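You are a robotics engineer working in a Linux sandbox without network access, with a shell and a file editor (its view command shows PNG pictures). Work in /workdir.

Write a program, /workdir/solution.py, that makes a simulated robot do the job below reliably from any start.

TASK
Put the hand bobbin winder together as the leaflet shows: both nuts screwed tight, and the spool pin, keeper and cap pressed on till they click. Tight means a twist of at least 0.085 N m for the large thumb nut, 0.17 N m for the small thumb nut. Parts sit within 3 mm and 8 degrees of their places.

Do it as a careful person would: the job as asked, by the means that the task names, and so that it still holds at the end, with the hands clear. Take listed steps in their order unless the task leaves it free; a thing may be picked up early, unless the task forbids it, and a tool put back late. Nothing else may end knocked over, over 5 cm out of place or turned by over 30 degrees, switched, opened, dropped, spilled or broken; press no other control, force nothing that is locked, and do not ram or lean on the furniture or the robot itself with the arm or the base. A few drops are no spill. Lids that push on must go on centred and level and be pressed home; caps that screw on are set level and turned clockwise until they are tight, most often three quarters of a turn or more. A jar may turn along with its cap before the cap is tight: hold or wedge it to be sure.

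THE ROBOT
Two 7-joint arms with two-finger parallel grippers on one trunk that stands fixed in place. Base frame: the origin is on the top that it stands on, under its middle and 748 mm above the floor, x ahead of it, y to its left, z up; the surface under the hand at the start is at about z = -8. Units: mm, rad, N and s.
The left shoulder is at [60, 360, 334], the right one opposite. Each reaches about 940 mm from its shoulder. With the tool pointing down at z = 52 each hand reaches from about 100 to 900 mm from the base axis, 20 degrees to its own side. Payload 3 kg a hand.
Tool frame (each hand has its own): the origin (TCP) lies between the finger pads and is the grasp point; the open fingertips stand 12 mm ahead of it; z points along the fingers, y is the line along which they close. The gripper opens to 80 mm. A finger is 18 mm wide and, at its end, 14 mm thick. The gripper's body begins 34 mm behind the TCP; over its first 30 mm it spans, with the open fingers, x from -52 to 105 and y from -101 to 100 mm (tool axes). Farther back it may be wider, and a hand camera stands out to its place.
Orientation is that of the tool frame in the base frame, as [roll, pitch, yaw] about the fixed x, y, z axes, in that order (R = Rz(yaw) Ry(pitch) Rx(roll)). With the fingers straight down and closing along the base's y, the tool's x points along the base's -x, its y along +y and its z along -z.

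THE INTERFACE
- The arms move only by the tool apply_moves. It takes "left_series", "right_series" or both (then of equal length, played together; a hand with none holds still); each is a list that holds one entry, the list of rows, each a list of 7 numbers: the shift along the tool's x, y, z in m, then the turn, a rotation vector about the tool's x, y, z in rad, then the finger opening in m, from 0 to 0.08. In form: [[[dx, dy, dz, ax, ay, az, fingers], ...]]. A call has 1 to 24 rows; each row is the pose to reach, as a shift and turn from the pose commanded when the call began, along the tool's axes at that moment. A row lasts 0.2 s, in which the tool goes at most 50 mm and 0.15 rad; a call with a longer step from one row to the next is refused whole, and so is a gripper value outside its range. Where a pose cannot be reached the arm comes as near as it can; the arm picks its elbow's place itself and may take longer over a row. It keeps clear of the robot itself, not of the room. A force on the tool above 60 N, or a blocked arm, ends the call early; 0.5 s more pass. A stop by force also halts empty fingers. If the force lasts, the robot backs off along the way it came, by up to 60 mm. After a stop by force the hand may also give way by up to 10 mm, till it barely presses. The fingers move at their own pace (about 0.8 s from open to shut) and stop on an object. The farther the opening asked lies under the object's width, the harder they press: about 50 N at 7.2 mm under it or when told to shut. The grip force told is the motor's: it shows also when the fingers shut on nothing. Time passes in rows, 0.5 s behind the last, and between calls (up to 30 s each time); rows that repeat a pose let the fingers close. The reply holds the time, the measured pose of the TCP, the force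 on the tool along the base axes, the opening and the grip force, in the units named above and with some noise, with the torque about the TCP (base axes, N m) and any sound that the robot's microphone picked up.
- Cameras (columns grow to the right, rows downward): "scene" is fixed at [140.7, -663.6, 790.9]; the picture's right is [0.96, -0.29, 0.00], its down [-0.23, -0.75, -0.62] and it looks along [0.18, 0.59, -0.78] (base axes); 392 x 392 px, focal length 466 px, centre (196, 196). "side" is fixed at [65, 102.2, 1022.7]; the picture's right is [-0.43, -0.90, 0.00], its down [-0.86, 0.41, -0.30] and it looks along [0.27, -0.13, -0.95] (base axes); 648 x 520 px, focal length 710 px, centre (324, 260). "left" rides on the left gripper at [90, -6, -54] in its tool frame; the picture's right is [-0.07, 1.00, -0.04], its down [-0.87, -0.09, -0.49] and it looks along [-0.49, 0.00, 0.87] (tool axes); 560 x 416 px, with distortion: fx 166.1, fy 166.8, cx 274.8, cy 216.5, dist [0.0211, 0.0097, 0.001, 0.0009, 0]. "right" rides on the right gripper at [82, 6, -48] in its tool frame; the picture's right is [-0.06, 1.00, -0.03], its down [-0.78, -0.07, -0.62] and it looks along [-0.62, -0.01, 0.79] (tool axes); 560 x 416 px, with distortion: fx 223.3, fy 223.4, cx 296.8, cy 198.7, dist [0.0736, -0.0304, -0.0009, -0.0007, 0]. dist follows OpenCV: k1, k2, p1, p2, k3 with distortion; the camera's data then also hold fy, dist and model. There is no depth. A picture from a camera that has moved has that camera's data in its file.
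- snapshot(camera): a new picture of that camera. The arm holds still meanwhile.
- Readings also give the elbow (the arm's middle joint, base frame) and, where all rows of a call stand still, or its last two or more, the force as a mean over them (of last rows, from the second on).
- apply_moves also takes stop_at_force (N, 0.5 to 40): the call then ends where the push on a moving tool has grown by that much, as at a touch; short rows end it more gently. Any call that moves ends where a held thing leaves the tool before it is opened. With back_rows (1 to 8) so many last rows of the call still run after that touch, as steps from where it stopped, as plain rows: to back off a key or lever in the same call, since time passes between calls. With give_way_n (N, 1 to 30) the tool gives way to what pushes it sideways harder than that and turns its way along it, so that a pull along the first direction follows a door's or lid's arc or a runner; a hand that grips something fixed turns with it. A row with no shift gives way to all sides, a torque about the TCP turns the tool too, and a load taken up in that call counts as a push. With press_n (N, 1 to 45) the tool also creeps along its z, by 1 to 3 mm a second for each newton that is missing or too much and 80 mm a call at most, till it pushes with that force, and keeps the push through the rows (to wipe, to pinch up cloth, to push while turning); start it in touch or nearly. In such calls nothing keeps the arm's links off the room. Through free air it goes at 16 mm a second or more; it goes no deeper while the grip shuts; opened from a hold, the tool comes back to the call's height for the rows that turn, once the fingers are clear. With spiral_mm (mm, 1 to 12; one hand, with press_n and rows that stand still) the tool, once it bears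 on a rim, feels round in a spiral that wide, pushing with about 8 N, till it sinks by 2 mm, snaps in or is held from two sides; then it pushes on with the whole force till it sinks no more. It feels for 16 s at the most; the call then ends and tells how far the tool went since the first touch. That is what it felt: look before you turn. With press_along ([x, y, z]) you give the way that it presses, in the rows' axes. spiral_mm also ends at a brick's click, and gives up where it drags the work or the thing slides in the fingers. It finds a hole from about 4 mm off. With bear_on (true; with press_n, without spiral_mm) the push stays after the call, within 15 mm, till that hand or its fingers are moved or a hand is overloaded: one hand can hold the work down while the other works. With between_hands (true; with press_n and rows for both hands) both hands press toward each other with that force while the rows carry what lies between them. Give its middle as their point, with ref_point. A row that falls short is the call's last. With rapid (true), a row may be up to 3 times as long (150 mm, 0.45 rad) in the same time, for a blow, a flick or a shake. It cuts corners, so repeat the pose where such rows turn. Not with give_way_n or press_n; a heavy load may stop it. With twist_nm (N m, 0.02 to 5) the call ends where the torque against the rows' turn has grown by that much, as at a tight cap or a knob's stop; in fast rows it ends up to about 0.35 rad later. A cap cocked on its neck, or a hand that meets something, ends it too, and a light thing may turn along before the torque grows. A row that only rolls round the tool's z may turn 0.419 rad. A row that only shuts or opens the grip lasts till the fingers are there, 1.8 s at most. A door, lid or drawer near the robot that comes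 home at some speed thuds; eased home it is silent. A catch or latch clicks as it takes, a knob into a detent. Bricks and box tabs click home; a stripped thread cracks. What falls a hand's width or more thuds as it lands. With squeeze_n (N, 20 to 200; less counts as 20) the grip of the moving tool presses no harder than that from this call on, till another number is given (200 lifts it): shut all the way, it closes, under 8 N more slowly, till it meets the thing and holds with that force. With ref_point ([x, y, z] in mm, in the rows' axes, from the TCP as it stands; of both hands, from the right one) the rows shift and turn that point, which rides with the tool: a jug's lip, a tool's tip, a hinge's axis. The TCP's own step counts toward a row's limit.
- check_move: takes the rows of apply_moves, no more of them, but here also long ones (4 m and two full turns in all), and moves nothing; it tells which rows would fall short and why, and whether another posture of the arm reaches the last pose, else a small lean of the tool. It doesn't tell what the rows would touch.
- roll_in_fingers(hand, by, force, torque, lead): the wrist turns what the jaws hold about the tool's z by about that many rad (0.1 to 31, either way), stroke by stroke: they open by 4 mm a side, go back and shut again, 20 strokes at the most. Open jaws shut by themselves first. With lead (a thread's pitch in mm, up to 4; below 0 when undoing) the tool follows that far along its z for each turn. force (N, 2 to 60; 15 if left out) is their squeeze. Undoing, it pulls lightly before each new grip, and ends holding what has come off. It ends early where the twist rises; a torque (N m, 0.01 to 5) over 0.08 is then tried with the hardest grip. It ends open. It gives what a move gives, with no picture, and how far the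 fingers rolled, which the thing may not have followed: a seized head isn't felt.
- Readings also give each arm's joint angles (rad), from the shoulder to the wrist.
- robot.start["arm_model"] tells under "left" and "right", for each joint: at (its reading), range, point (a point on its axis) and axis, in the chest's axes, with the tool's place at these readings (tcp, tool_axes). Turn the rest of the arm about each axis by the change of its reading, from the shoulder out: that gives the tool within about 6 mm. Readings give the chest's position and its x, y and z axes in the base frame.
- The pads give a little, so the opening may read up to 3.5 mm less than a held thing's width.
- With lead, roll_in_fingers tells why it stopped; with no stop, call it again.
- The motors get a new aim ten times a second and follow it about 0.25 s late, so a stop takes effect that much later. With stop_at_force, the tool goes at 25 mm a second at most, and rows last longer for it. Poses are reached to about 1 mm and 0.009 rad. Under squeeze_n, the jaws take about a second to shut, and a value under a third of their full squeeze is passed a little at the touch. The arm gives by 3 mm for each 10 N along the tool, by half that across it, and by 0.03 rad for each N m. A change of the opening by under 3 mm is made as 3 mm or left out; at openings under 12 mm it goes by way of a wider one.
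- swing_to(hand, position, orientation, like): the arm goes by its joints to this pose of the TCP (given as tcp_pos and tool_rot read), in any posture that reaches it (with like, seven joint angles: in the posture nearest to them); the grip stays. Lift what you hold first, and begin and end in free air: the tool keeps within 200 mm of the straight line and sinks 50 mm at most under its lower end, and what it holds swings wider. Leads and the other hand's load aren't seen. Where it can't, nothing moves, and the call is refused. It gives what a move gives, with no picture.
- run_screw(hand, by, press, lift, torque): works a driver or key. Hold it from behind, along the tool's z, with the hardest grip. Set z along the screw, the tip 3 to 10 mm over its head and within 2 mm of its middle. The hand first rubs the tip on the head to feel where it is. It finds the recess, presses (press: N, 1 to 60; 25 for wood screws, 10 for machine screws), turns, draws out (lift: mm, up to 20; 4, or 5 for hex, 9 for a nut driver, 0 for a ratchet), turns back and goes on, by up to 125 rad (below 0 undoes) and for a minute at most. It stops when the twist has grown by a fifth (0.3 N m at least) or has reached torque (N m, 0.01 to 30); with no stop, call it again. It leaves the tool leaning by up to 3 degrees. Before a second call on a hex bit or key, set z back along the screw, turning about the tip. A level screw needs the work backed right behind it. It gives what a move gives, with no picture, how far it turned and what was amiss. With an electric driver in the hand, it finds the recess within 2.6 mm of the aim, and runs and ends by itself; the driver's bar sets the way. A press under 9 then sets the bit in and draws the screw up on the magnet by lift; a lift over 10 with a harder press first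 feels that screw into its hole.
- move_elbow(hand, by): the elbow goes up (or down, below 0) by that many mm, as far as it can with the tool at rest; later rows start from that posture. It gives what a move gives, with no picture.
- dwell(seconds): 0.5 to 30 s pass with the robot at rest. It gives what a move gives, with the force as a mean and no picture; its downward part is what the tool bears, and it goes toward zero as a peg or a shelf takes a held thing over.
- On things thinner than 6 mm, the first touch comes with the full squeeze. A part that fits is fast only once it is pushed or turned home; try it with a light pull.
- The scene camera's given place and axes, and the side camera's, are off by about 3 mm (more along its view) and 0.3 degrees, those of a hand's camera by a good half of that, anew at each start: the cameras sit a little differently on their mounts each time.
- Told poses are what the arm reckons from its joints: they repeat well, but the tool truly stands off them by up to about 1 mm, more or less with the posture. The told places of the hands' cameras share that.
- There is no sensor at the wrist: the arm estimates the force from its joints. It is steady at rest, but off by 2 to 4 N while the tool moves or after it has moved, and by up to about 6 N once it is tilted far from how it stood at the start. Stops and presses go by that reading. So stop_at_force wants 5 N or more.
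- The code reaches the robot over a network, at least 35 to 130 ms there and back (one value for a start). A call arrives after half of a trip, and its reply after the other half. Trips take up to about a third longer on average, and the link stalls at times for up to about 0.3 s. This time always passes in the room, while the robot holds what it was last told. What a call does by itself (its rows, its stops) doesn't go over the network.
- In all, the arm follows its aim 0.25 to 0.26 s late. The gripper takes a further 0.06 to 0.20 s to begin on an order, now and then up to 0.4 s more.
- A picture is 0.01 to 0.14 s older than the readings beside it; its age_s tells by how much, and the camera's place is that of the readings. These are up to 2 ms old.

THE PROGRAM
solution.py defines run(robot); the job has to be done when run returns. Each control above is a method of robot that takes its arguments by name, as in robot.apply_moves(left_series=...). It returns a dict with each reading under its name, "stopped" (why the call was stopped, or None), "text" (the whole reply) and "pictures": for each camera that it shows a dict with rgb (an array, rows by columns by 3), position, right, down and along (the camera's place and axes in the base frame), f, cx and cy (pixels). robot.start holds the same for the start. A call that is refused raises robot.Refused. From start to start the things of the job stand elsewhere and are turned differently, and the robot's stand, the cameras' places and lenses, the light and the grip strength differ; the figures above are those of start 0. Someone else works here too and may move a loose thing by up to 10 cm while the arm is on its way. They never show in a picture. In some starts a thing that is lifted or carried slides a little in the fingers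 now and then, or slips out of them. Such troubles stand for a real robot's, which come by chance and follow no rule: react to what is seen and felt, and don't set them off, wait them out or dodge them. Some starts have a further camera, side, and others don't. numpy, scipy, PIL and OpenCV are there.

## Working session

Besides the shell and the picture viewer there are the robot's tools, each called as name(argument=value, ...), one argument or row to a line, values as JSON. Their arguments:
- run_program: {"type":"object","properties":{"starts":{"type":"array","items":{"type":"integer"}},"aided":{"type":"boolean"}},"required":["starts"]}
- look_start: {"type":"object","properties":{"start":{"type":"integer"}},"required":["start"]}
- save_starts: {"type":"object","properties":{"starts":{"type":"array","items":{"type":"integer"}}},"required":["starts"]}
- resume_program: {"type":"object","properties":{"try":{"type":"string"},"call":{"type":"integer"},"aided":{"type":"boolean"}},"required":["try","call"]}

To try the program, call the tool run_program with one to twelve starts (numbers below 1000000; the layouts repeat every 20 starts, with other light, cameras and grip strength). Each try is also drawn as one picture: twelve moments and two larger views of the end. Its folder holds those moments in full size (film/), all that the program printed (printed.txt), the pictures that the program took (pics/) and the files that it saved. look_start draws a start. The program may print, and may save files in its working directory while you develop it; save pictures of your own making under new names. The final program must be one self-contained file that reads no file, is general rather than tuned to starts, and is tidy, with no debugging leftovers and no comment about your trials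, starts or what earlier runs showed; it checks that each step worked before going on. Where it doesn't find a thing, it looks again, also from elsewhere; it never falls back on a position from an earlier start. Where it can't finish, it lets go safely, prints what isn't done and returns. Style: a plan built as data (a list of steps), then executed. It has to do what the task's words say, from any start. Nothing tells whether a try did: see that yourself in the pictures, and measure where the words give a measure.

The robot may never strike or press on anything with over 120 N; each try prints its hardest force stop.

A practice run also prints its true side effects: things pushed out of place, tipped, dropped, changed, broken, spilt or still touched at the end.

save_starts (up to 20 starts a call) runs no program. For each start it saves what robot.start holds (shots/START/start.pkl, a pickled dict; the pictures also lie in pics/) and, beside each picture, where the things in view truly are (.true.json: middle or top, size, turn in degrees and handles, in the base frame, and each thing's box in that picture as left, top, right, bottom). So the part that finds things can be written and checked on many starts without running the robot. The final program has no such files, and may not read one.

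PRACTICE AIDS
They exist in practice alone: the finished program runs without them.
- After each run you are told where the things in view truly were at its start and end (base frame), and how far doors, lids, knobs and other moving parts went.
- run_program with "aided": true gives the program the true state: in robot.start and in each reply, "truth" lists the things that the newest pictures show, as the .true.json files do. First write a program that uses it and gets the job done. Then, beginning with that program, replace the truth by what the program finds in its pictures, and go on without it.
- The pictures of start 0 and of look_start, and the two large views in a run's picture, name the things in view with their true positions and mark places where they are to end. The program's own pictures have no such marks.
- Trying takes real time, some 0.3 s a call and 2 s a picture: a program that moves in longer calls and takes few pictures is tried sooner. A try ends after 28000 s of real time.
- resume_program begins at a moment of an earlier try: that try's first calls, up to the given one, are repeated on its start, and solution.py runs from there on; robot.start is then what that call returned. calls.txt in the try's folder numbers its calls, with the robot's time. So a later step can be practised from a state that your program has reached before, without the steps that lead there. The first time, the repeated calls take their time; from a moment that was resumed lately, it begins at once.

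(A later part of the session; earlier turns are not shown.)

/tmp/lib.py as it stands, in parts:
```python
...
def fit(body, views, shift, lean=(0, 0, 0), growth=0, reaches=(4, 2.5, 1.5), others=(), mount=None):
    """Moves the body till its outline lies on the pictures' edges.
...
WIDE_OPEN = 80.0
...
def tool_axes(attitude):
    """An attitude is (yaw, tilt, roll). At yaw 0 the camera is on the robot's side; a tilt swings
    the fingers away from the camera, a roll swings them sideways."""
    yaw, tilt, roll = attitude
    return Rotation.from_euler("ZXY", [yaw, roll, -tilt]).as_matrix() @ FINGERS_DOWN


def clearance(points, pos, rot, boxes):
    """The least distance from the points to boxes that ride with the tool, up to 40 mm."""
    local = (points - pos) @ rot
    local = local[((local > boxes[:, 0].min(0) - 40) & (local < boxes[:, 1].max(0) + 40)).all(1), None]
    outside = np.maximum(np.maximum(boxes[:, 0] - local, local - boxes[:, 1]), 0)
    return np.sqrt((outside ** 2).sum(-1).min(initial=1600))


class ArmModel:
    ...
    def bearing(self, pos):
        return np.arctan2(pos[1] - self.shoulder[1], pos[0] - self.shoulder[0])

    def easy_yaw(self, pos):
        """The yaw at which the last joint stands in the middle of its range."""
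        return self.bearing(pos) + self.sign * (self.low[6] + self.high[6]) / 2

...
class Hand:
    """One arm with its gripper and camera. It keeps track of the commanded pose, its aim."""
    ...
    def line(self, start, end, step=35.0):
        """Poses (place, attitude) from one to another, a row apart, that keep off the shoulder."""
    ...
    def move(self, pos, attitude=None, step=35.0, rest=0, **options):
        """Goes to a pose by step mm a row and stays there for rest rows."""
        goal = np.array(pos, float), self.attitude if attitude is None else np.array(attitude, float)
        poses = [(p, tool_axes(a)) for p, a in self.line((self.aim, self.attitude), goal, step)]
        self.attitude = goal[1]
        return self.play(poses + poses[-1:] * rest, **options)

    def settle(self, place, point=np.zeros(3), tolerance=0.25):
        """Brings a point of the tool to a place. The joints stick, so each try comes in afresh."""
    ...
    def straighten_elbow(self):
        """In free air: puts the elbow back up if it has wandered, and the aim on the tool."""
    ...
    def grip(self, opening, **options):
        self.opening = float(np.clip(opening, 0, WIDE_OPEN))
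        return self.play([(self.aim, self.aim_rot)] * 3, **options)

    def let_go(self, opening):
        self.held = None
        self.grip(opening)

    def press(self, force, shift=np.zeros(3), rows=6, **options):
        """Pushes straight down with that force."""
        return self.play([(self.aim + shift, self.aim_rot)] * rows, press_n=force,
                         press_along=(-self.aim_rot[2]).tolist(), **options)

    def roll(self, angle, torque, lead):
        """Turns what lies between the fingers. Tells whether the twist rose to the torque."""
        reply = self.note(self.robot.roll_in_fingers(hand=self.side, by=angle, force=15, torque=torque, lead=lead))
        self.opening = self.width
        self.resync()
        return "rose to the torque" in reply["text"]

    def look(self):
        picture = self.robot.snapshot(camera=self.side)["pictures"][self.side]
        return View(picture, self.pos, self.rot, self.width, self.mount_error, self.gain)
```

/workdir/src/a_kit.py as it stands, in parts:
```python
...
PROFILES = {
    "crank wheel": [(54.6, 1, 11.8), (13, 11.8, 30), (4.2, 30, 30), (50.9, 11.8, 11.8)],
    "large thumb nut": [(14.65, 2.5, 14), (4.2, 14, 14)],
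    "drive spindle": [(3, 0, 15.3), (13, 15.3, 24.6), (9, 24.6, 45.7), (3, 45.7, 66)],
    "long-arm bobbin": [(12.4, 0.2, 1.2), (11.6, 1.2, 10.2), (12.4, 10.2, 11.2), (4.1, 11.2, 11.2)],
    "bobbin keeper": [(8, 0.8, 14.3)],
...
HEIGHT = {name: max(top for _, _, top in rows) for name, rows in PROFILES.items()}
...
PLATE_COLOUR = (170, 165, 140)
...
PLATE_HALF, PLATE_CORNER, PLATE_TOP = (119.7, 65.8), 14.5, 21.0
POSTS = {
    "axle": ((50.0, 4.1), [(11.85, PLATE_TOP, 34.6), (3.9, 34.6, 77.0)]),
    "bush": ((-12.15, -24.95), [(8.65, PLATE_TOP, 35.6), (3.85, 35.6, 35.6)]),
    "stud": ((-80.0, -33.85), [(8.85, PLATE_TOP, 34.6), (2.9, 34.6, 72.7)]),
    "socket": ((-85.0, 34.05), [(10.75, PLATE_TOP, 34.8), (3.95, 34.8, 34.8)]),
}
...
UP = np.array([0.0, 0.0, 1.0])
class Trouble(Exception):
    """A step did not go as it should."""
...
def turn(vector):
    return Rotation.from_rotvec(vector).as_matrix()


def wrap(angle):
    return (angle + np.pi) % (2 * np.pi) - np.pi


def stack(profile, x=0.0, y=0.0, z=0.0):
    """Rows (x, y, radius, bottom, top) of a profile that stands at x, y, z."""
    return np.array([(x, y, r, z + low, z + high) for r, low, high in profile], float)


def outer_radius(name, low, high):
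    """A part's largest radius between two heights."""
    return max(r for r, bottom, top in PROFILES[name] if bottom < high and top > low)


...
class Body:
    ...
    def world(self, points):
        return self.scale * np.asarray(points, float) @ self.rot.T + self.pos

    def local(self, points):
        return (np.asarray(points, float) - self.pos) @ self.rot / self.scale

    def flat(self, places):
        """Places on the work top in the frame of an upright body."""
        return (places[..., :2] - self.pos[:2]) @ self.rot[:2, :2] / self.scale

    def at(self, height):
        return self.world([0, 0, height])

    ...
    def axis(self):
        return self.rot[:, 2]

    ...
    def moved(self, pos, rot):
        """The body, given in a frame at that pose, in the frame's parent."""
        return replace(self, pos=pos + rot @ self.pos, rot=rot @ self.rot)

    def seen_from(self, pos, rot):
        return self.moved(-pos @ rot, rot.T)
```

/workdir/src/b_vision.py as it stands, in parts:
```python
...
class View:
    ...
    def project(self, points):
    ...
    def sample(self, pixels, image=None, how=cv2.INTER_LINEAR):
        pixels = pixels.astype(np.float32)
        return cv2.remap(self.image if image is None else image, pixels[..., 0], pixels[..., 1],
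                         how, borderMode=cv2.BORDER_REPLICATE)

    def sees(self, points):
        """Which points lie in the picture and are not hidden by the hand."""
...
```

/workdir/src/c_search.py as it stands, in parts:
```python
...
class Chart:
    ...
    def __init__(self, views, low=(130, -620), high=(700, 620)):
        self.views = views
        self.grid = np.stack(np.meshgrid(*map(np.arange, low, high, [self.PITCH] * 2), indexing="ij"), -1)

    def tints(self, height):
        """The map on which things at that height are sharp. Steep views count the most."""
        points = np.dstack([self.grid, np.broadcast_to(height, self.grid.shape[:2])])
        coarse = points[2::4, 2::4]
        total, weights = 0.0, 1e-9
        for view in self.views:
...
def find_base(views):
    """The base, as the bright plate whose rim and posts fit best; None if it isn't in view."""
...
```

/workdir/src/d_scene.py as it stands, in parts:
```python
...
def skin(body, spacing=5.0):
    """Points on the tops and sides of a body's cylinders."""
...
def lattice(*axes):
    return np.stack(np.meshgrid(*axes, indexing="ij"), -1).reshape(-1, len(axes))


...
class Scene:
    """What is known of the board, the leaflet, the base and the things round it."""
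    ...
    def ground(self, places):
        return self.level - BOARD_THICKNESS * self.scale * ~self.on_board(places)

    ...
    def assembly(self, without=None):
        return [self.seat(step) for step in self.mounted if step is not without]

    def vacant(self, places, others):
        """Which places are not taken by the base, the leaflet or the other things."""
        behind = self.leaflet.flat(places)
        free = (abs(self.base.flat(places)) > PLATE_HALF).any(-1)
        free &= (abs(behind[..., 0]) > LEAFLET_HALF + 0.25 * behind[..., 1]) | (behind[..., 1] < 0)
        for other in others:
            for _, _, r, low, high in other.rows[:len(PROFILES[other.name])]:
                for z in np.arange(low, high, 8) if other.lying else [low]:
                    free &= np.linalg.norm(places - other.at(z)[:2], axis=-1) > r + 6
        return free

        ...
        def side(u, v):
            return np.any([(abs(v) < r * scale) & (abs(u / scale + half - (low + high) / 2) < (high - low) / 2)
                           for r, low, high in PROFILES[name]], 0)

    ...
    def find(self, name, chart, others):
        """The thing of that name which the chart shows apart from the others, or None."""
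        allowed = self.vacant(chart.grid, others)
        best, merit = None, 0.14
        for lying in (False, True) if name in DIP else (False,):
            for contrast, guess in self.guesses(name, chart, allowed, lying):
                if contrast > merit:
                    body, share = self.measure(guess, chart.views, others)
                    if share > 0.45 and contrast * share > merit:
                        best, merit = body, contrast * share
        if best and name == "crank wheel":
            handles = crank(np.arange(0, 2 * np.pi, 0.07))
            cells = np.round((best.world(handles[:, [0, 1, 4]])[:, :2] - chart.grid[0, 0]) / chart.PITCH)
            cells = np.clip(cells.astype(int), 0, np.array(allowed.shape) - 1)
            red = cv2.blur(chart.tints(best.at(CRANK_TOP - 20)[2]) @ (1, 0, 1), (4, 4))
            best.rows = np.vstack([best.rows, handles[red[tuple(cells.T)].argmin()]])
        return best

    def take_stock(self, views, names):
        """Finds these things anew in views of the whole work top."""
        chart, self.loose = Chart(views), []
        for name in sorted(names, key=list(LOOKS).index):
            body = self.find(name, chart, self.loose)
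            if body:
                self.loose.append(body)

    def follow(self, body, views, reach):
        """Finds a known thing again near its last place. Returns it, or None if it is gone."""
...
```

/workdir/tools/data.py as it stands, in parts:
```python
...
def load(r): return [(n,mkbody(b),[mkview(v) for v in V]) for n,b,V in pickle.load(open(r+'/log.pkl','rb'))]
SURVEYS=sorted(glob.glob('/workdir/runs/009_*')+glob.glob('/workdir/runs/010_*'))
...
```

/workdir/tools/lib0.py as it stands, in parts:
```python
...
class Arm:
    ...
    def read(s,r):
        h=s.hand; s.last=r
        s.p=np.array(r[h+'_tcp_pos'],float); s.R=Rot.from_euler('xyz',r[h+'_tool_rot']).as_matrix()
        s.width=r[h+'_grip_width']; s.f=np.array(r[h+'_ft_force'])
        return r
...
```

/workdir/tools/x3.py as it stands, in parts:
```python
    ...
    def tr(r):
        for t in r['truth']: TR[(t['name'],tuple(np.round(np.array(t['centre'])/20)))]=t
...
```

View /workdir/v/a.png

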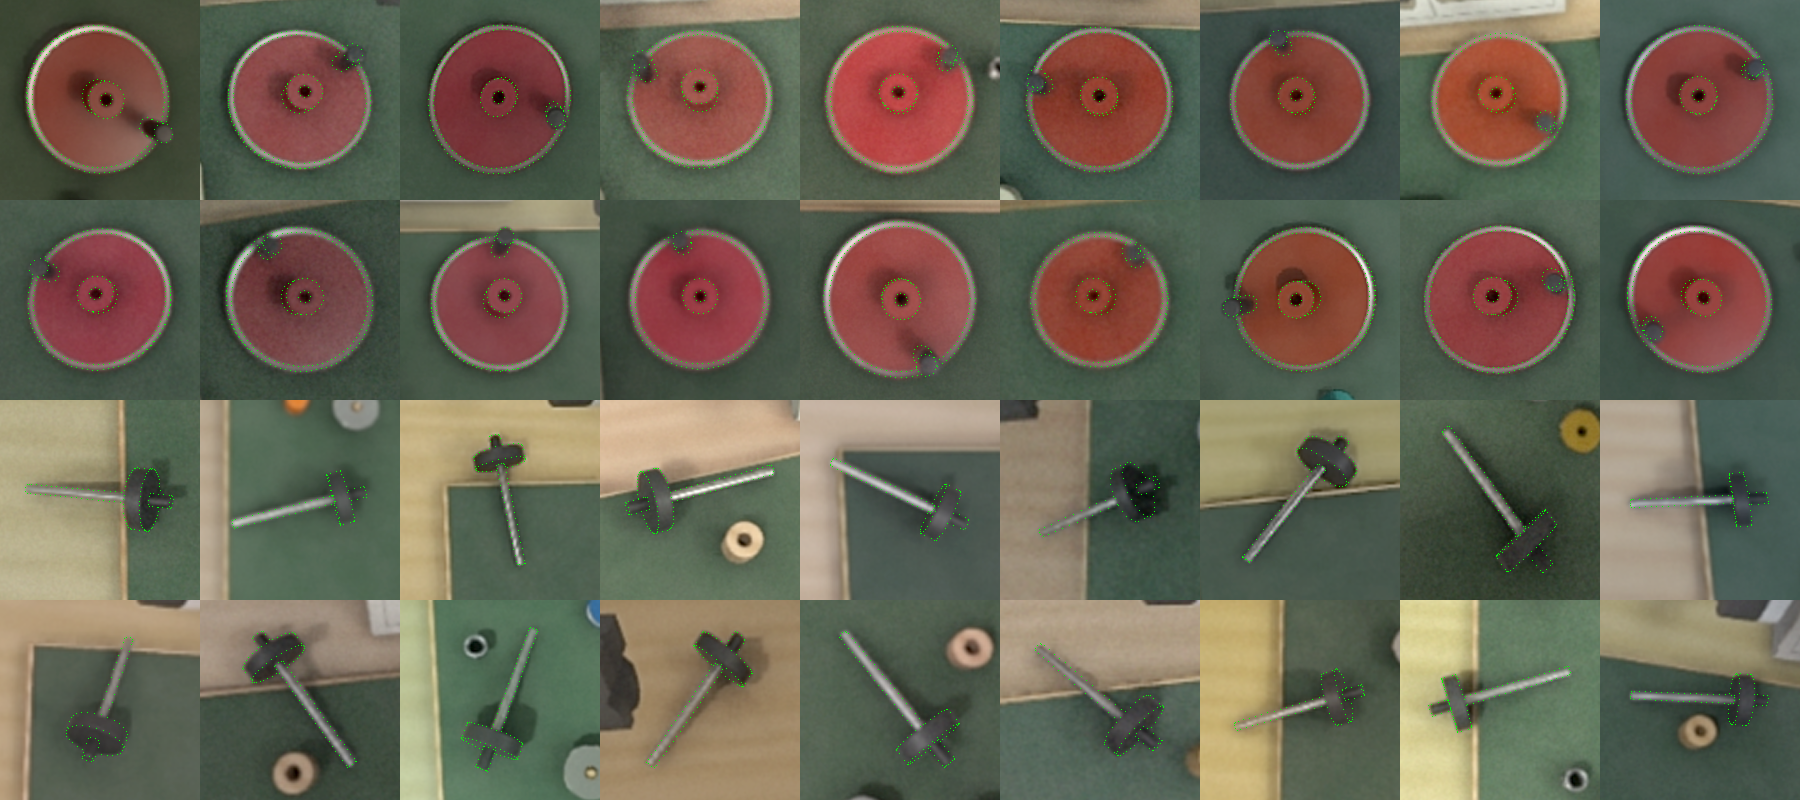

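```bash
cd /workdir && python3 - <<'E'
p='src/d_scene.py'; s=open(p).read()
s=s.replace('''        """Which places are not taken by the base, the leaflet or the other things."""''','''        """Which places are not taken by the robot, the base, the leaflet or the other things."""''')
s=s.replace('''        for other in others:
            for _, _, r, low''','''        for x, y, r, _, _ in self.ROBOT.rows:
            free &= (abs(places - (x, y)) > r + 15).any(-1)
        for other in others:
            for _, _, r, low''')
s=s.replace("allowed = self.vacant(chart.grid, others)","allowed = self.vacant(chart.grid, others) & chart.covered")
open(p,'w').write(s)
p='src/c_search.py'; s=open(p).read()
s=s.replace('''indexing="ij"), -1)

    def tints''','''indexing="ij"), -1)
        coarse = np.pad(self.grid[2::4, 2::4], ((0, 0), (0, 0), (0, 1)), constant_values=15)
        seen = sum(view.sees(coarse) for view in views).astype(np.uint8)
        seen = cv2.erode(cv2.dilate(seen, None, iterations=2), None, iterations=4)
        self.covered = cv2.resize(seen, self.grid.shape[1::-1]) >= 2

    def tints''')
open(p,'w').write(s)
E
cat > src/f_plan.py <<'E'
# --------------------------------------------------------------------------- choosing grips

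TILTS = (0.0, -0.15, -0.3, -0.45, -0.6, 0.15)
ROLLS = (0.0, 0.12, -0.12, 0.24, -0.24, 0.34, -0.34)
PAD = np.array([0.0, 0.0, 3.0])  # the point between the pads that a part's axis goes through
PLAY = 9.0                       # the open fingers stand so much wider than the part
HOVER = 135.0                    # height of the TCP over the board when it travels


@dataclass
class Stance:
    """A pose for a hand, and how awkward it is."""
    cost: float
    hand: Hand
    pos: np.ndarray
    attitude: np.ndarray
    opening: float


def corners(boxes):
    return np.vstack([lattice(*box.T) for box in boxes])


def grip_width(step, scale, lying=False):
    height = step.side_grip - 9 if lying else step.grip
    return 2 * scale * outer_radius(step.part, height, height + 18)


def upright_tcp(tip, attitude):
    """Where the TCP is when it holds an upright part with the fingers' lowest edge level with tip."""
    tilt = attitude[1]
    return tip + UP * 9 * (np.cos(tilt) + abs(np.sin(tilt))) - tool_axes(attitude) @ PAD


def upright_tilt(held):
    """The tilt at which a held part stands upright."""
    return np.arctan2(-held.axis[0], -held.axis[2])


def yaws_round(hand, place):
    return hand.arm.easy_yaw(place) + np.arange(-2.6, 2.61, 0.2)


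def stances(scene, hand, poses, opening, obstacles):
    """Those of the poses (place, attitude) that are clear and in reach from above, the best first."""
    boxes = hand.boxes(opening)
    tips, others = corners(boxes[1:3] + [[-2, -2, 0], [2, 2, 0]]), corners(np.delete(boxes, (1, 2), 0))
    rated = []
    for pos, attitude in poses:
        rot = tool_axes(attitude)
        points = np.vstack([pos + tips @ rot.T - 1.3 * UP, pos + others @ rot.T - 4 * UP])
        rise = max((scene.ground(points) - points[:, 2]).max(), 0)
        pos = pos - rise * rot[:, 2] / abs(rot[2, 2])
        gap = clearance(obstacles, pos, rot, boxes) if rise < 9 else 0
        if gap > 1:
            cost = (10 / min(gap, 14) + 3 * abs(attitude[1]) + 6 * abs(attitude[2]) + (rise / 5) ** 2
                    + 0.08 * (attitude[0] - hand.arm.easy_yaw(pos)) ** 2
                    + max(np.linalg.norm(pos[:2] - hand.arm.shoulder) - 560, 0) / 200)
            rated.append(Stance(cost, hand, pos, np.array(attitude), opening))
    for stance in sorted(rated, key=lambda stance: stance.cost):
        over = np.array([*stance.pos[:2], max(scene.level + HOVER + 15, stance.pos[2] + 90)])
        if hand.arm.reaches(over, stance.attitude) and hand.arm.reaches(stance.pos, stance.attitude):
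            yield stance


def seat_stance(scene, hand, step, tilt):
    """The best pose in which to hold the part at its seat, or None."""
    tip = scene.seat(step).at(step.grip)
    attitudes = [(yaw, tilt, 0.0) for yaw in yaws_round(hand, tip)]
    return next(stances(scene, hand, [(upright_tcp(tip, attitude), attitude) for attitude in attitudes],
                        grip_width(step, scene.scale) + PLAY, scene.obstacles(post=step.post)), None)


def pick_poses(hand, part, step, tilt):
    if not part.lying:
        attitudes = [(yaw, tilt, 0.0) for yaw in yaws_round(hand, part.pos)]
        return [(upright_tcp(part.at(step.grip), attitude), attitude) for attitude in attitudes]
    x, y, z = part.axis
    easy = hand.arm.easy_yaw(part.pos)
    attitudes = [(easy + wrap(np.arctan2(way * y, way * x) + way * np.tan(roll) * z - easy), tilt, roll)
                 for way in (1, -1) for roll in ROLLS]
    return [(part.at(step.side_grip) - tool_axes(attitude) @ PAD, attitude) for attitude in attitudes]


def handover_stances(scene, giver, taker, held, step):
    """Poses in which a part held from the side is taken by its top, or None if there are none."""
    obstacles, opening = scene.obstacles(), grip_width(step, scene.scale) + PLAY + 4
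    way = np.sign(upright_tilt(held))
    giver_points = np.vstack([lattice(*[np.linspace(low, high, int((high - low) / 12) + 2) for low, high in box.T])
                              for box in giver.boxes(grip_width(step, scene.scale, True) + PLAY)])
    for lean, slant in ((0.85, 0.0), (0.65, 0.0), (0.85, 0.2), (0.85, 0.4)):
        give = np.array([-way * giver.arm.sign * np.pi / 2, upright_tilt(held) - way * lean, 0])
        take = np.array([giver.arm.sign * np.pi / 2, lean + slant, 0])
        for x, y in ((400, 230), (400, 150), (400, -200), (420, 0)):
            give_pos = np.array([x, scene.base.pos[1] + giver.arm.sign * y, scene.level + 170])
            part = held.moved(give_pos, tool_axes(give))
            take_pos = part.at(step.grip) + 9 * part.axis - tool_axes(take) @ PAD
            pair = Stance(slant, giver, give_pos, give, 0), Stance(slant, taker, take_pos, take, opening)
            gap = clearance(give_pos + giver_points @ tool_axes(give).T, take_pos, tool_axes(take), taker.boxes(opening))
            if gap > 4 and all(s.hand.arm.reaches(s.pos, s.attitude)
                               and s.hand.arm.reaches(s.pos - 90 * tool_axes(s.attitude)[:, 2], s.attitude)
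                               and clearance(obstacles, s.pos, tool_axes(s.attitude), s.hand.boxes(opening)) > 10
                               for s in pair):
                return pair
    return None


def pick_stance(scene, hands, part, step):
    """The best way to take a loose part such that it can also be brought to its seat."""
    obstacles = scene.obstacles(without=part)
    beside = part.rows[len(PROFILES[part.name]):]
    if part.lying:
        beside = part.rows[(part.rows[:, 4] < step.side_grip - 9) & (part.rows[:, 2] > 10)]
    if len(beside):
        obstacles = np.vstack([obstacles, skin(replace(part, rows=beside))])
    best = None
    for tilt in TILTS:
        for hand in hands:
            if best and best.cost < 1.4 + 3 * abs(tilt):
                continue
            stance = next(stances(scene, hand, pick_poses(hand, part, step, tilt),
                                  grip_width(step, scene.scale, part.lying) + PLAY, obstacles), None)
            seat = stance and seat_stance(scene, hand, step, 0.0 if part.lying else tilt)
            if seat and (best is None or stance.cost + seat.cost < best.cost):
                best = replace(stance, cost=stance.cost + seat.cost)
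    return best


E
cat > src/g_job.py <<'E'
# --------------------------------------------------------------------------- doing the job

class Lost(Trouble):
    """The part is not in the hand or on its post, where it should be."""


class Job:
    TIME_LIMIT = 3000.0

    def __init__(self, robot, plan):
        self.hands = [Hand(robot, "left"), Hand(robot, "right")]
        self.plan, self.done = plan, []
        self.scene = None
        self.sighting = None

    def other(self, hand):
        return self.hands[hand is self.hands[0]]

    # ---- getting about

    def travel(self, hand, pos, attitude):
        """Goes to a pose by the lowest way that is clear."""
        pos, attitude = np.array(pos, float), np.array(attitude, float)
        obstacles, boxes = self.scene.obstacles(), hand.boxes()
        start, goal = (hand.aim, hand.attitude), (pos, attitude)
        margin = min(14, *(clearance(obstacles, p, tool_axes(a), boxes) - 1 for p, a in (start, goal)))
        floor = self.scene.level + HOVER
        heights = [floor + extra for extra in (0, 30, 60, 100, 140, 190)]
        for height in ([-np.inf] if np.linalg.norm((pos - hand.aim)[:2]) < 90 else []) + heights:
            a, b = [(np.array([*p[:2], max(p[2], height)]), turned) for p, turned in (start, goal)]
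            if all(clearance(obstacles, p, tool_axes(turned), boxes) > max(margin, 4)
                   for p, turned in hand.line(a, b, 10)):
                break
        for p, turned in (a, b, goal):
            if np.linalg.norm(p - hand.aim) + 100 * np.linalg.norm(turned - hand.attitude) > 0.5:
                reply = hand.move(p, turned, rest=1)
                self.check_load(hand)
                if reply["stopped"]:
                    raise Trouble(f"the {hand.side} arm was stopped on its way: {reply['stopped']}")
                if clearance(obstacles, hand.pos, hand.rot, boxes) > 30:
                    hand.straighten_elbow()
        if np.linalg.norm(hand.pos - pos) > 6:
            raise Trouble(f"the {hand.side} arm fell short of its goal")

    @staticmethod
    def rest_pose(hand):
        return np.array([360.0, hand.arm.sign * 620, 290]), np.array([hand.arm.sign * 0.3, 0, 0])

    def park(self, hand):
        pos, attitude = self.rest_pose(hand)
        if np.linalg.norm(hand.pos - pos) > 30:
            self.travel(hand, pos, attitude)

    def inspect(self, hand, pos, attitude):
        """Two views of what lies under a pose: one from beside it and one from there."""
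        obstacles, boxes, rot = self.scene.obstacles(), hand.boxes(), tool_axes(attitude)
        views = []
        for offsets in ([(60, 0), (35, 45), (35, -45), (0, 50), (0, -50), (-40, 0)], [(0, 0)]):
            places = (pos + turn([0, 0, attitude[0]]) @ (*offset, rise)
                      for rise in range(0, 200, 15) for offset in offsets)
            place = next((p for p in places
                          if clearance(obstacles, p, rot, boxes) > 9 and hand.arm.reaches(p, attitude)), None)
            if place is None:
                raise Trouble("there is no room to look from")
            self.travel(hand, place, attitude)
            views.append(hand.look())
        return views

    # ---- finding things

    def overlook(self, hand, x, y):
        """A view straight down, from a height that is clear of everything on the board."""
        pos, attitude = (x, hand.arm.sign * y, 195), (0, -0.45, 0)
        if self.scene:
            self.travel(hand, pos, attitude)
        else:
            hand.move(pos, attitude, rest=1)
        return hand.look()

    def sweep(self, hand, shift=0.0):
        views = [self.overlook(hand, x, y + shift)
                 for x, y in ((470, 80), (340, 80), (340, 260), (470, 260), (470, 440), (340, 440))]
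        hand.move(*self.rest_pose(hand))
        return views

    def search_base(self, hand):
        for x, y in ((390, 0), (450, 80), (340, -80)):
            base = find_base([self.overlook(hand, x, y + aside) for aside in (70, -50)])
            if base:
                return base
        raise Trouble("the winder's base was not found")

    def calibrate(self, hand, base):
        """Learns how the hand's camera sits and how it sees colour, from views all round the base."""
        views = []
        for twist, height, tilt in ((1.1, 115, 0), (-0.1, 170, 0), (-1.2, 115, 0), (-2.3, 130, 0),
                                    (-0.6, 135, 0.4), (-0.6, 135, -0.45)):
            yaw = hand.arm.bearing(base.pos) + hand.arm.sign * twist
            hand.move(base.pos + turn([0, 0, yaw]) @ (30 * (tilt >= 0), 0, height), (yaw, tilt, 0), rest=2)
            views.append(hand.look())
        base, share = fit(base, views, (5, 5, 5), (0, 0, 0.05), 2, (8, 5, 3, 2, 1.5), mount=hand.mount_error)
        if share < 0.55:
            hand.mount_error[:] = 0
            return None
        plate = base.world(lattice(np.arange(-100, 101, 20), (-55, -10, 15, 55), [PLATE_TOP]))
        colours = [view.sample(view.project(plate)[None])[0][view.sees(plate)] for view in views]
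        hand.gain *= PLATE_COLOUR / np.median(np.vstack(colours), 0)
        return base

    def look_around(self):
        for hand in self.hands:
            hand.move([min(hand.aim[0], 450), hand.aim[1], max(hand.aim[2], 310)])
            hand.move(*self.rest_pose(hand))
            hand.straighten_elbow()
        bases, views = [], []
        for hand in self.hands:
            base = self.calibrate(hand, self.search_base(hand)) or self.calibrate(hand, self.search_base(hand))
            if base is None:
                raise Trouble("the winder's base could not be measured")
            bases.append(base)
            views += self.sweep(hand)
        self.scene = Scene(replace(base, pos=np.mean([b.pos for b in bases], 0),
                                   scale=np.mean([b.scale for b in bases])), views)
        self.scene.take_stock(views, self.wanted())

    def wanted(self):
        return [step.part for step in self.plan if step not in self.scene.mounted] + ["holder"] * 2

    def look_around_again(self, shift):
        views = []
        for hand in self.hands:
            self.park(self.other(hand))
            hand.grip(WIDE_OPEN)
            views += self.sweep(hand, shift)
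        self.scene.take_stock(views, self.wanted())

    def approach(self, step):
        """Brings a hand over the step's part and measures it from there. Returns it and the grip."""
        scene, hands = self.scene, self.hands
        shifts = iter((-60, 50, 0))
        part = None
        for _ in range(8):
            part = part or next((body for body in scene.loose if body.name == step.part), None)
            if part is None:
                shift = next(shifts, None)
                if shift is None:
                    break
                self.look_around_again(shift)
                continue
            stance = pick_stance(scene, hands, part, step)
            if stance is None:
                raise Trouble("no hand can get at it")
            hand, expected = stance.hand, part.middle
            self.park(self.other(hand))
            hand.opening = WIDE_OPEN
            self.travel(hand, [*stance.pos[:2], scene.level + HOVER], stance.attitude)
            low = max(part.top[2] + 28, scene.level + 60)
            views = [hand.look(), *self.inspect(hand, np.array([*stance.pos[:2], low]), stance.attitude)]
            part = scene.follow(part, views, 120)
            if part and np.linalg.norm(part.middle - expected) < 15:
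                stance = pick_stance(scene, [hand], part, step)
                if stance:
                    return part, stance
        raise Trouble("it was not found")

    # ---- taking a part

    def check_load(self, hand):
        if hand.held is not None and hand.width < 1.5:
            hand.let_go(hand.width + 20)
            raise Lost("it slipped out of the fingers")

    def sight_load(self, hand, view):
        """The held part, in the tool frame, as one view shows it; None if it can't be made out."""
        body, share = fit(hand.held.moved(view.tcp, view.tool), [view], (2, 2, 2), (0.05, 0.05, 0.05),
                          reaches=(7, 5, 3, 2, 1.5))
        return body.seen_from(view.tcp, view.tool) if share > 0.35 else None

    def close_on(self, hand, part, step, width):
        """Shuts the fingers on a part, which they centre, and notes how it sits in them."""
        hand.grip(0, squeeze_n=step.squeeze)
        if not max(width - 5.5, 1.5) < hand.width < width + 2.5:
            hand.grip(width + PLAY)
            hand.move(hand.aim - 40 * hand.rot[:, 2], step=10)
            raise Lost("the fingers did not close on it")
        held = part.seen_from(hand.pos, hand.rot)
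        hand.held = replace(held, pos=held.pos * (1, 0, 1), rot=turn([0, np.pi + upright_tilt(held), 0]),
                            rows=stack(PROFILES[part.name]))

    def fetch(self, step):
        """Takes the step's part so that it can be held upright. Returns the hand that has it."""
        part, stance = self.approach(step)
        hand = stance.hand
        hand.grip(stance.opening)
        self.travel(hand, [*stance.pos[:2], hand.aim[2]], stance.attitude)
        if hand.move(stance.pos + 6 * UP, step=5, stop_at_force=12)["stopped"]:
            hand.move(hand.aim + 50 * UP, step=10)
            raise Lost("the hand met something on its way down")
        hand.settle(stance.pos, tolerance=0.45)
        self.close_on(hand, part, step, stance.opening - PLAY)
        self.scene.loose.remove(part)
        self.sighting = self.sight_load(hand, hand.look())
        hand.move(hand.aim + 25 * UP, step=6)
        self.check_load(hand)
        return self.hand_over(hand, step) if part.lying else hand

    def hand_over(self, giver, step):
        """Passes a part that is held from the side to the other hand, which takes it by its top."""
        taker = self.other(giver)
        pair = handover_stances(self.scene, giver, taker, giver.held, step)
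        if pair is None:
            raise Trouble("it can't be passed from hand to hand")
        give, take = pair
        rot = tool_axes(take.attitude)
        self.travel(giver, give.pos, give.attitude)
        taker.opening = WIDE_OPEN
        self.travel(taker, take.pos + rot @ (0, 0, -90), take.attitude)
        views = []
        for offset in ((0, 40, -55), (0, -40, -55), (0, 0, -40)):
            taker.move(take.pos + rot @ offset, rest=2)
            views.append(taker.look())
        part, share = fit(giver.load, views, (4, 4, 4), (0.1, 0.1, 0.1), reaches=(12, 8, 5, 3, 2, 1.5))
        if share < 0.4:
            raise Trouble("it could not be made out in the other hand")
        taker.grip(take.opening)
        pos = part.at(step.grip) + 9 * part.axis - rot @ PAD
        taker.move(pos - 6 * rot[:, 2], step=6)
        taker.settle(pos, tolerance=0.45)
        self.close_on(taker, part, step, grip_width(step, self.scene.scale))
        giver.let_go(giver.width + 20)
        giver.move(giver.aim - 90 * giver.rot[:, 2], step=20)
        self.park(giver)
        self.sighting = self.sight_load(taker, taker.look())
        return taker

    # ---- putting it on

    def aim_at_post(self, hand, step):
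        """Carries the part over its post and measures where the post is. Returns its foot."""
        scene = self.scene
        for _ in range(3):
            stance = seat_stance(scene, hand, step, upright_tilt(hand.held))
            if stance is None:
                raise Trouble("there is no room for the hand at its seat")
            over = scene.base.world([*POSTS[step.post][0], step.entry + 22])
            views = self.inspect(hand, over - tool_axes(stance.attitude) @ hand.held.pos, stance.attitude)
            base, share = fit(scene.base, views, (2, 2, 1), (0, 0, 0.02), 0.2, others=scene.assembly())
            if share > 0.4:
                scene.base = base
                break
            scene.base = self.search_base(hand)
        else:
            raise Trouble("the winder's base could not be measured")
        self.sight_load(hand, views[-1])
        foot = base.world([*POSTS[step.post][0], 0])
        shaft = next((s for s in scene.mounted if s.post == step.post and s.part in SHAFTS), None)
        if shaft:
            body, share = fit(scene.seat(shaft), views, (1, 1, 1), (0.03, 0.03, 0), others=scene.assembly(shaft))
            if share > 0.4:
                foot[:2] = body.top[:2]
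        return foot

    def lower(self, hand, step):
        """Lets the part down on its post as far as it goes with a light push."""
        scale = self.scene.scale
        foot = self.aim_at_post(hand, step)

        def short():
            self.check_load(hand)
            return hand.load.pos[2] - foot[2] - step.rest * scale

        hand.settle(foot + UP * (step.entry * scale + 3), hand.held.pos)
        hand.move(hand.aim - UP * (short() + 5), step=1.5, stop_at_force=8)
        if short() > 2.5:
            hand.press(8, spiral_mm=4)
        if short() > 3:
            raise Trouble("it does not go down on its post")
        return foot

    def press_home(self, hand, step):
        """Presses harder and harder, till it clicks."""
        place = hand.pos.copy()
        for force in (10, 16, 22, 28, 34, 40, 45):
            if hand.clicked:
                return
            hand.press(force, (place - hand.pos) * (1, 1, 0))
        if not hand.clicked:
            raise Trouble("it did not click")

    def screw_tight(self, hand, step, foot):
        """Runs the nut down its thread, two turns at a time, till the twist is reached."""
        scale = self.scene.scale
        hand.let_go(grip_width(step, scale) + PLAY)
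        for call in range(8):
            height = max(step.rest * scale - 2 * call * step.lead, step.seat * scale + step.lead)
            pos = foot + UP * (height + 18)
            hand.move(pos + 6 * UP, (hand.attitude[0], 0, 0))
            hand.settle(pos, tolerance=0.45)
            if hand.roll(4 * np.pi, 1.35 * step.twist, step.lead):
                return
        raise Trouble("it did not get tight")

    def withdraw(self, hand, step):
        if hand.held is not None:
            hand.let_go(grip_width(step, self.scene.scale) + PLAY)
        top = max(step.entry, step.seat + HEIGHT[step.part]) * self.scene.scale
        hand.move([*hand.aim[:2], max(self.scene.level + top + 30, hand.aim[2])], step=10)

    def confirm(self, hand, step):
        """Looks whether the part sits at its place."""
        scene = self.scene
        hand.grip(WIDE_OPEN)
        views = self.inspect(hand, np.array([*hand.aim[:2], max(hand.aim[2], scene.level + 120)]), hand.attitude)
        base, share = fit(scene.base, views, (2, 2, 1), (0, 0, 0.02), 0.2, (7, 4, 2.5, 1.5), scene.assembly())
        if share > 0.4:
            scene.base = base
        seat = scene.seat(step)
        body, share = fit(seat, views, (0.5, 0.5, 3), reaches=(5, 3, 1.5), others=scene.assembly(step))
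        if share < 0.35 or np.linalg.norm(body.pos - seat.pos) > 3:
            raise Trouble("it is not seen at its place")

    def carry_out(self, step):
        for attempt in range(5):
            try:
                hand = self.fetch(step)
                hand.clicked = False
                foot = self.lower(hand, step)
                break
            except Lost as trouble:
                print(f"{step.part}: {trouble}")
        else:
            raise Trouble("it could not be brought to its post")
        self.scene.mounted.append(step)
        if step.clicks:
            self.press_home(hand, step)
        if step.twist:
            self.screw_tight(hand, step, foot)
        self.withdraw(hand, step)
        self.confirm(hand, step)
        self.done.append(step)


E
cat > src/h_run.py <<'E'
# --------------------------------------------------------------------------- the plan

@dataclass(eq=False)
class Step:
    """One part to put on. Heights are nominal; those of its foot are over the board."""
    part: str
    post: str
    entry: float             # its foot's height when it meets the post
    rest: float              # ... when a light push has brought it down
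    seat: float              # ... when it is home
    grip: float              # the fingertips' height over its foot
    side_grip: float = 0.0   # where along it to take it when it lies on its side
    squeeze: float = 200.0
    twist: float = 0.0       # N m at which a nut counts as tight
    lead: float = 0.0        # the pitch of a nut's thread
    clicks: bool = False


SHAFTS = ("drive spindle", "spool pin")
PLAN = [
    Step("crank wheel", "axle", 77, 34.6, 34.6, grip=16),
    Step("large thumb nut", "axle", 77, 72.5, 65.3, grip=3, twist=0.085, lead=1.25),
    Step("drive spindle", "bush", 35.6, 21.8, 21.8, grip=31, side_grip=37),
    Step("long-arm bobbin", "bush", 87.5, 67.5, 67.5, grip=1.5),
    Step("bobbin keeper", "bush", 87.5, 78.8, 77.8, grip=3, clicks=True),
    Step("tension disc", "stud", 72.7, 34.8, 34.8, grip=-1.5),
    Step("tension disc", "stud", 72.7, 40.2, 39.7, grip=-1),
    Step("tension spring", "stud", 72.7, 44.6, 44.6, grip=3, squeeze=20),
    Step("small thumb nut", "stud", 72.7, 66.6, 60.5, grip=4, twist=0.17, lead=1.0),
    Step("spool pin", "socket", 34.8, 23, 21.8, grip=76, side_grip=42, clicks=True),
    Step("large spool", "socket", 120.3, 44.7, 44.7, grip=42, side_grip=14),
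    Step("spool cap", "socket", 120.3, 108, 107, grip=4.5, clicks=True),
]


def run(robot):
    job = Job(robot, PLAN)
    job.look_around()
    for step in PLAN:
        job.carry_out(step)
    for hand in job.hands:
        job.park(hand)
E
cat > /tmp/t.py <<'E'
import sys; sys.path[:0]=['/workdir/tools']
from data import *
from multiprocessing import Pool
class Rb: start=tr.start(0)
def one(i):
    sc=S[i]; H=[Hand(Rb,'left'),Hand(Rb,'right')]; o=SURVEYS[i][-2:]+' '; t0=time.time()
    for st in PLAN:
        part=[b for b in sc.loose if b.name==st.part][0]
        g=pick_stance(sc,H,part,st)
        if g is None: o+='NONE(%s) '%st.part
        else:
            o+='%s%.1f%s '%(g.hand.side[0],g.cost,'' if not g.attitude[1:].any() else '(%.2f,%.2f)'%tuple(g.attitude[1:]))
            if part.lying:
                held=part.seen_from(g.pos,tool_axes(g.attitude)); p=handover_stances(sc,g.hand,H[g.hand is H[0]],held,st)
                o+='[%.1f %s] '%(upright_tilt(held),None if p is None else (p[0].cost,int(p[0].pos[1]),float(p[1].attitude[1])))
        sc.loose.remove(part); sc.mounted.append(st)
    return o+'%.0fs'%(time.time()-t0)
S=pickle.load(open('/workdir/v/scenes.pkl','rb'))
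with Pool(2) as P: print('\n'.join(P.map(one,range(18))))
E
export OMP_NUM_THREADS=1 OPENBLAS_NUM_THREADS=1; timeout 570 python3 /tmp/t.py
```

```text
21 r1.4 r1.4 r2.1 l2.5 r1.6 r4.2(-0.30,0.00) r4.3(0.15,0.00) r4.0(-0.15,0.00) l2.3(-0.15,0.00) l3.4(-0.30,0.00) [1.6 (0.0, 284, 0.85)] l1.5 l2.3 5s
22 r1.4 r2.3(-0.15,0.00) r2.1 l1.7 l1.5 l2.7(0.15,0.00) l2.6(0.15,0.00) r2.5(-0.15,0.00) r1.4 r5.0(0.00,-0.12) [1.8 (0.0, -186, 0.85)] l1.4 r1.6 5s
23 r1.4 r4.9(-0.30,0.00) r1.9 r2.6 r1.7 l2.7(0.15,0.00) r4.1(0.15,0.00) r2.7(-0.15,0.00) l2.1 l2.4 [-1.6 (0.4, 232, 1.25)] r1.5 l2.5 4s
25 r1.4 r2.3(-0.15,0.00) l2.1 l1.7 r1.5 l2.5(0.15,0.00) l2.1 l2.5(0.15,0.00) r1.4 l2.6 [1.8 (0.0, 159, 0.85)] r1.4 r1.4 3s
26 r1.5 r1.4 l2.2 r1.6 r2.1 l3.0(0.15,0.00) l2.5(0.15,0.00) r2.5(-0.15,0.00) l1.7 l2.7(0.15,0.00) [-1.6 (0.4, 191, 1.25)] l1.5 l2.4 3s
27 r1.4 l3.3(0.15,0.00) l1.9 r1.6 l3.5(0.15,0.00) l2.5(0.15,0.00) l2.1 l2.4(0.15,0.00) l1.4 r3.9(-0.15,0.00) [1.8 (0.0, -298, 0.85)] r1.5 r2.3(-0.15,0.00) 5s
28 r1.4 r3.2(-0.30,0.00) l2.8(0.15,0.00) r1.7 r2.3(-0.15,0.00) r3.7(-0.15,0.00) l3.7(-0.30,0.00) r3.6(-0.15,0.00) r1.9 l2.6 [-1.6 (0.4, 228, 1.25)] l1.4 r2.8 5s
29 r1.4 r2.3(-0.15,0.00) r1.9 r1.6 l1.5 l2.7(0.15,0.00) r3.7(-0.30,0.00) r2.5(-0.15,0.00) r1.7 r3.5(-0.15,0.00) [1.6 (0.0, -315, 0.85)] l1.5 r1.4 4s
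30 r1.4 r1.4 l2.1 r2.1 l2.1 l2.5(0.15,0.00) l2.7(0.15,0.00) l2.3 r1.4 l3.4(0.15,0.00) [-1.8 (0.2, 177, 1.05)] l1.4 r1.4 4s
31 r1.4 r1.4 l1.9 l1.7 r1.5 l2.6(0.15,0.00) l2.5(0.15,0.00) l2.3 r3.2(-0.15,0.00) l2.7(-0.15,0.00) [1.6 (0.0, 229, 0.85)] l1.4 l2.4 4s
32 r1.4 l2.2 r2.2 l3.7(-0.30,0.00) r1.4 r4.1(0.15,0.00) r4.3(0.15,0.00) r2.7(-0.15,0.00) r1.4 l5.2(-0.45,0.00) [1.2 (0.2, 279, 1.05)] l1.5 r1.4 6s
33 r1.5 l2.2 l2.3 l1.8 r1.5 l2.6(0.15,0.00) l2.6(0.15,0.00) l2.5 r1.5 l2.6(-0.15,0.00) [1.6 (0.0, 297, 0.85)] l1.4 r1.7 4s
34 r1.4 l2.1 r2.0 r1.6 r1.5 l2.5(0.15,0.00) l2.6(0.15,0.00) r2.8(-0.15,0.00) r2.0 l2.6(0.15,0.00) [-1.6 (0.4, 155, 1.25)] l1.5 r3.2(-0.30,0.00) 6s
35 r1.4 l2.5 r2.0 l2.4 r2.3 l2.6(0.15,0.00) l2.7(0.15,0.00) l3.4(0.15,0.00) l1.6 l2.8(0.15,0.00) [-1.6 (0.4, 186, 1.25)] l1.4 r1.4 5s
36 r1.5 l1.7 r2.1 r2.2 l1.5 l2.7(0.15,0.00) l4.1(-0.30,0.00) r2.5(-0.15,0.00) l2.3 l3.1(-0.30,0.00) [1.6 (0.0, 249, 0.85)] l1.5 r1.4 5s
37 r1.4 r1.4 l2.1 l1.6 l1.8 l3.4(0.15,0.00) l2.5 l2.2 l2.0 l3.6(-0.30,0.00) [1.6 (0.0, 278, 0.85)] l1.4 l1.7 4s
38 r1.4 r3.2(-0.30,0.00) l2.1 l1.6 r2.3 l2.5(0.15,0.00) l2.1 l1.9 r1.4 l2.2 [1.6 (0.0, 254, 0.85)] l1.4 l2.1 5s
39 r1.5 r1.4 r2.3 r2.2 l1.6 l2.6(0.15,0.00) l2.5(0.15,0.00) r2.4(-0.15,0.00) l2.1 NONE(spool pin) l1.5 r3.2(-0.30,0.00) 6s
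```

```bash
cd /workdir && cat > /tmp/t2.py <<'E'
import sys; sys.path[:0]=['/workdir/tools']
from data import *
S=pickle.load(open('/workdir/v/scenes.pkl','rb'))
for sc,r in zip(S,SURVEYS):
    pin=[b for b in sc.loose if b.name=='spool pin'][0]
    print(r[-2:],pin.axis,sc.leaflet.flat(pin.middle),[(b.name[:8],pin.local(b.middle)[1:].round().tolist()) for b in sc.loose if b is not pin and b.name in('holder','large spool','spool cap','tension disc') and np.linalg.norm(b.pos-pin.middle)<80])
E
python3 /tmp/t2.py
```

```text
21 [ 0.12  0.94 -0.33] [-358.08 -143.49] []
22 [-0.29  0.93 -0.22] [-342.95 -244.91] []
23 [-0.99 -0.14 -0.07] [-368.93  -42.55] []
25 [ 0.23 -0.95 -0.2 ] [-283.1   -36.84] [('holder', [-40.0, 63.0])]
26 [ 0.39  0.9  -0.22] [-357.73  -51.26] []
27 [-0.22  0.92 -0.32] [-406.88 -230.03] []
28 [-0.76  0.64 -0.07] [-352.03  -25.97] []
29 [ 0.73  0.66 -0.19] [-351.61 -245.24] [('tension ', [-69.0, 86.0])]
30 [-0.1   0.93 -0.34] [-415.75 -120.6 ] []
31 [ 0.92 -0.33 -0.22] [-352.49  -67.6 ] []
32 [-0.8  -0.59 -0.07] [-252.49  -36.73] [('holder', [-28.0, 82.0])]
33 [ 0.91 -0.36 -0.21] [-367.03 -130.69] [('tension ', [-64.0, 22.0])]
34 [-0.73  0.64 -0.23] [-390.34   57.53] []
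35 [ 0.8   0.56 -0.21] [-861.01 -239.37] [('tension ', [59.0, 1.0]), ('holder', [-54.0, 43.0])]
36 [ 0.73  0.6  -0.33] [-326.5   -31.06] [('holder', [-22.0, -23.0])]
37 [-0.11  0.94 -0.33] [-420.03 -215.1 ] []
38 [ 0.25 -0.97 -0.06] [-408.32  -98.13] []
39 [ 0.    0.98 -0.21] [-271.79  -46.56] [('holder', [25.0, 48.0])]
```

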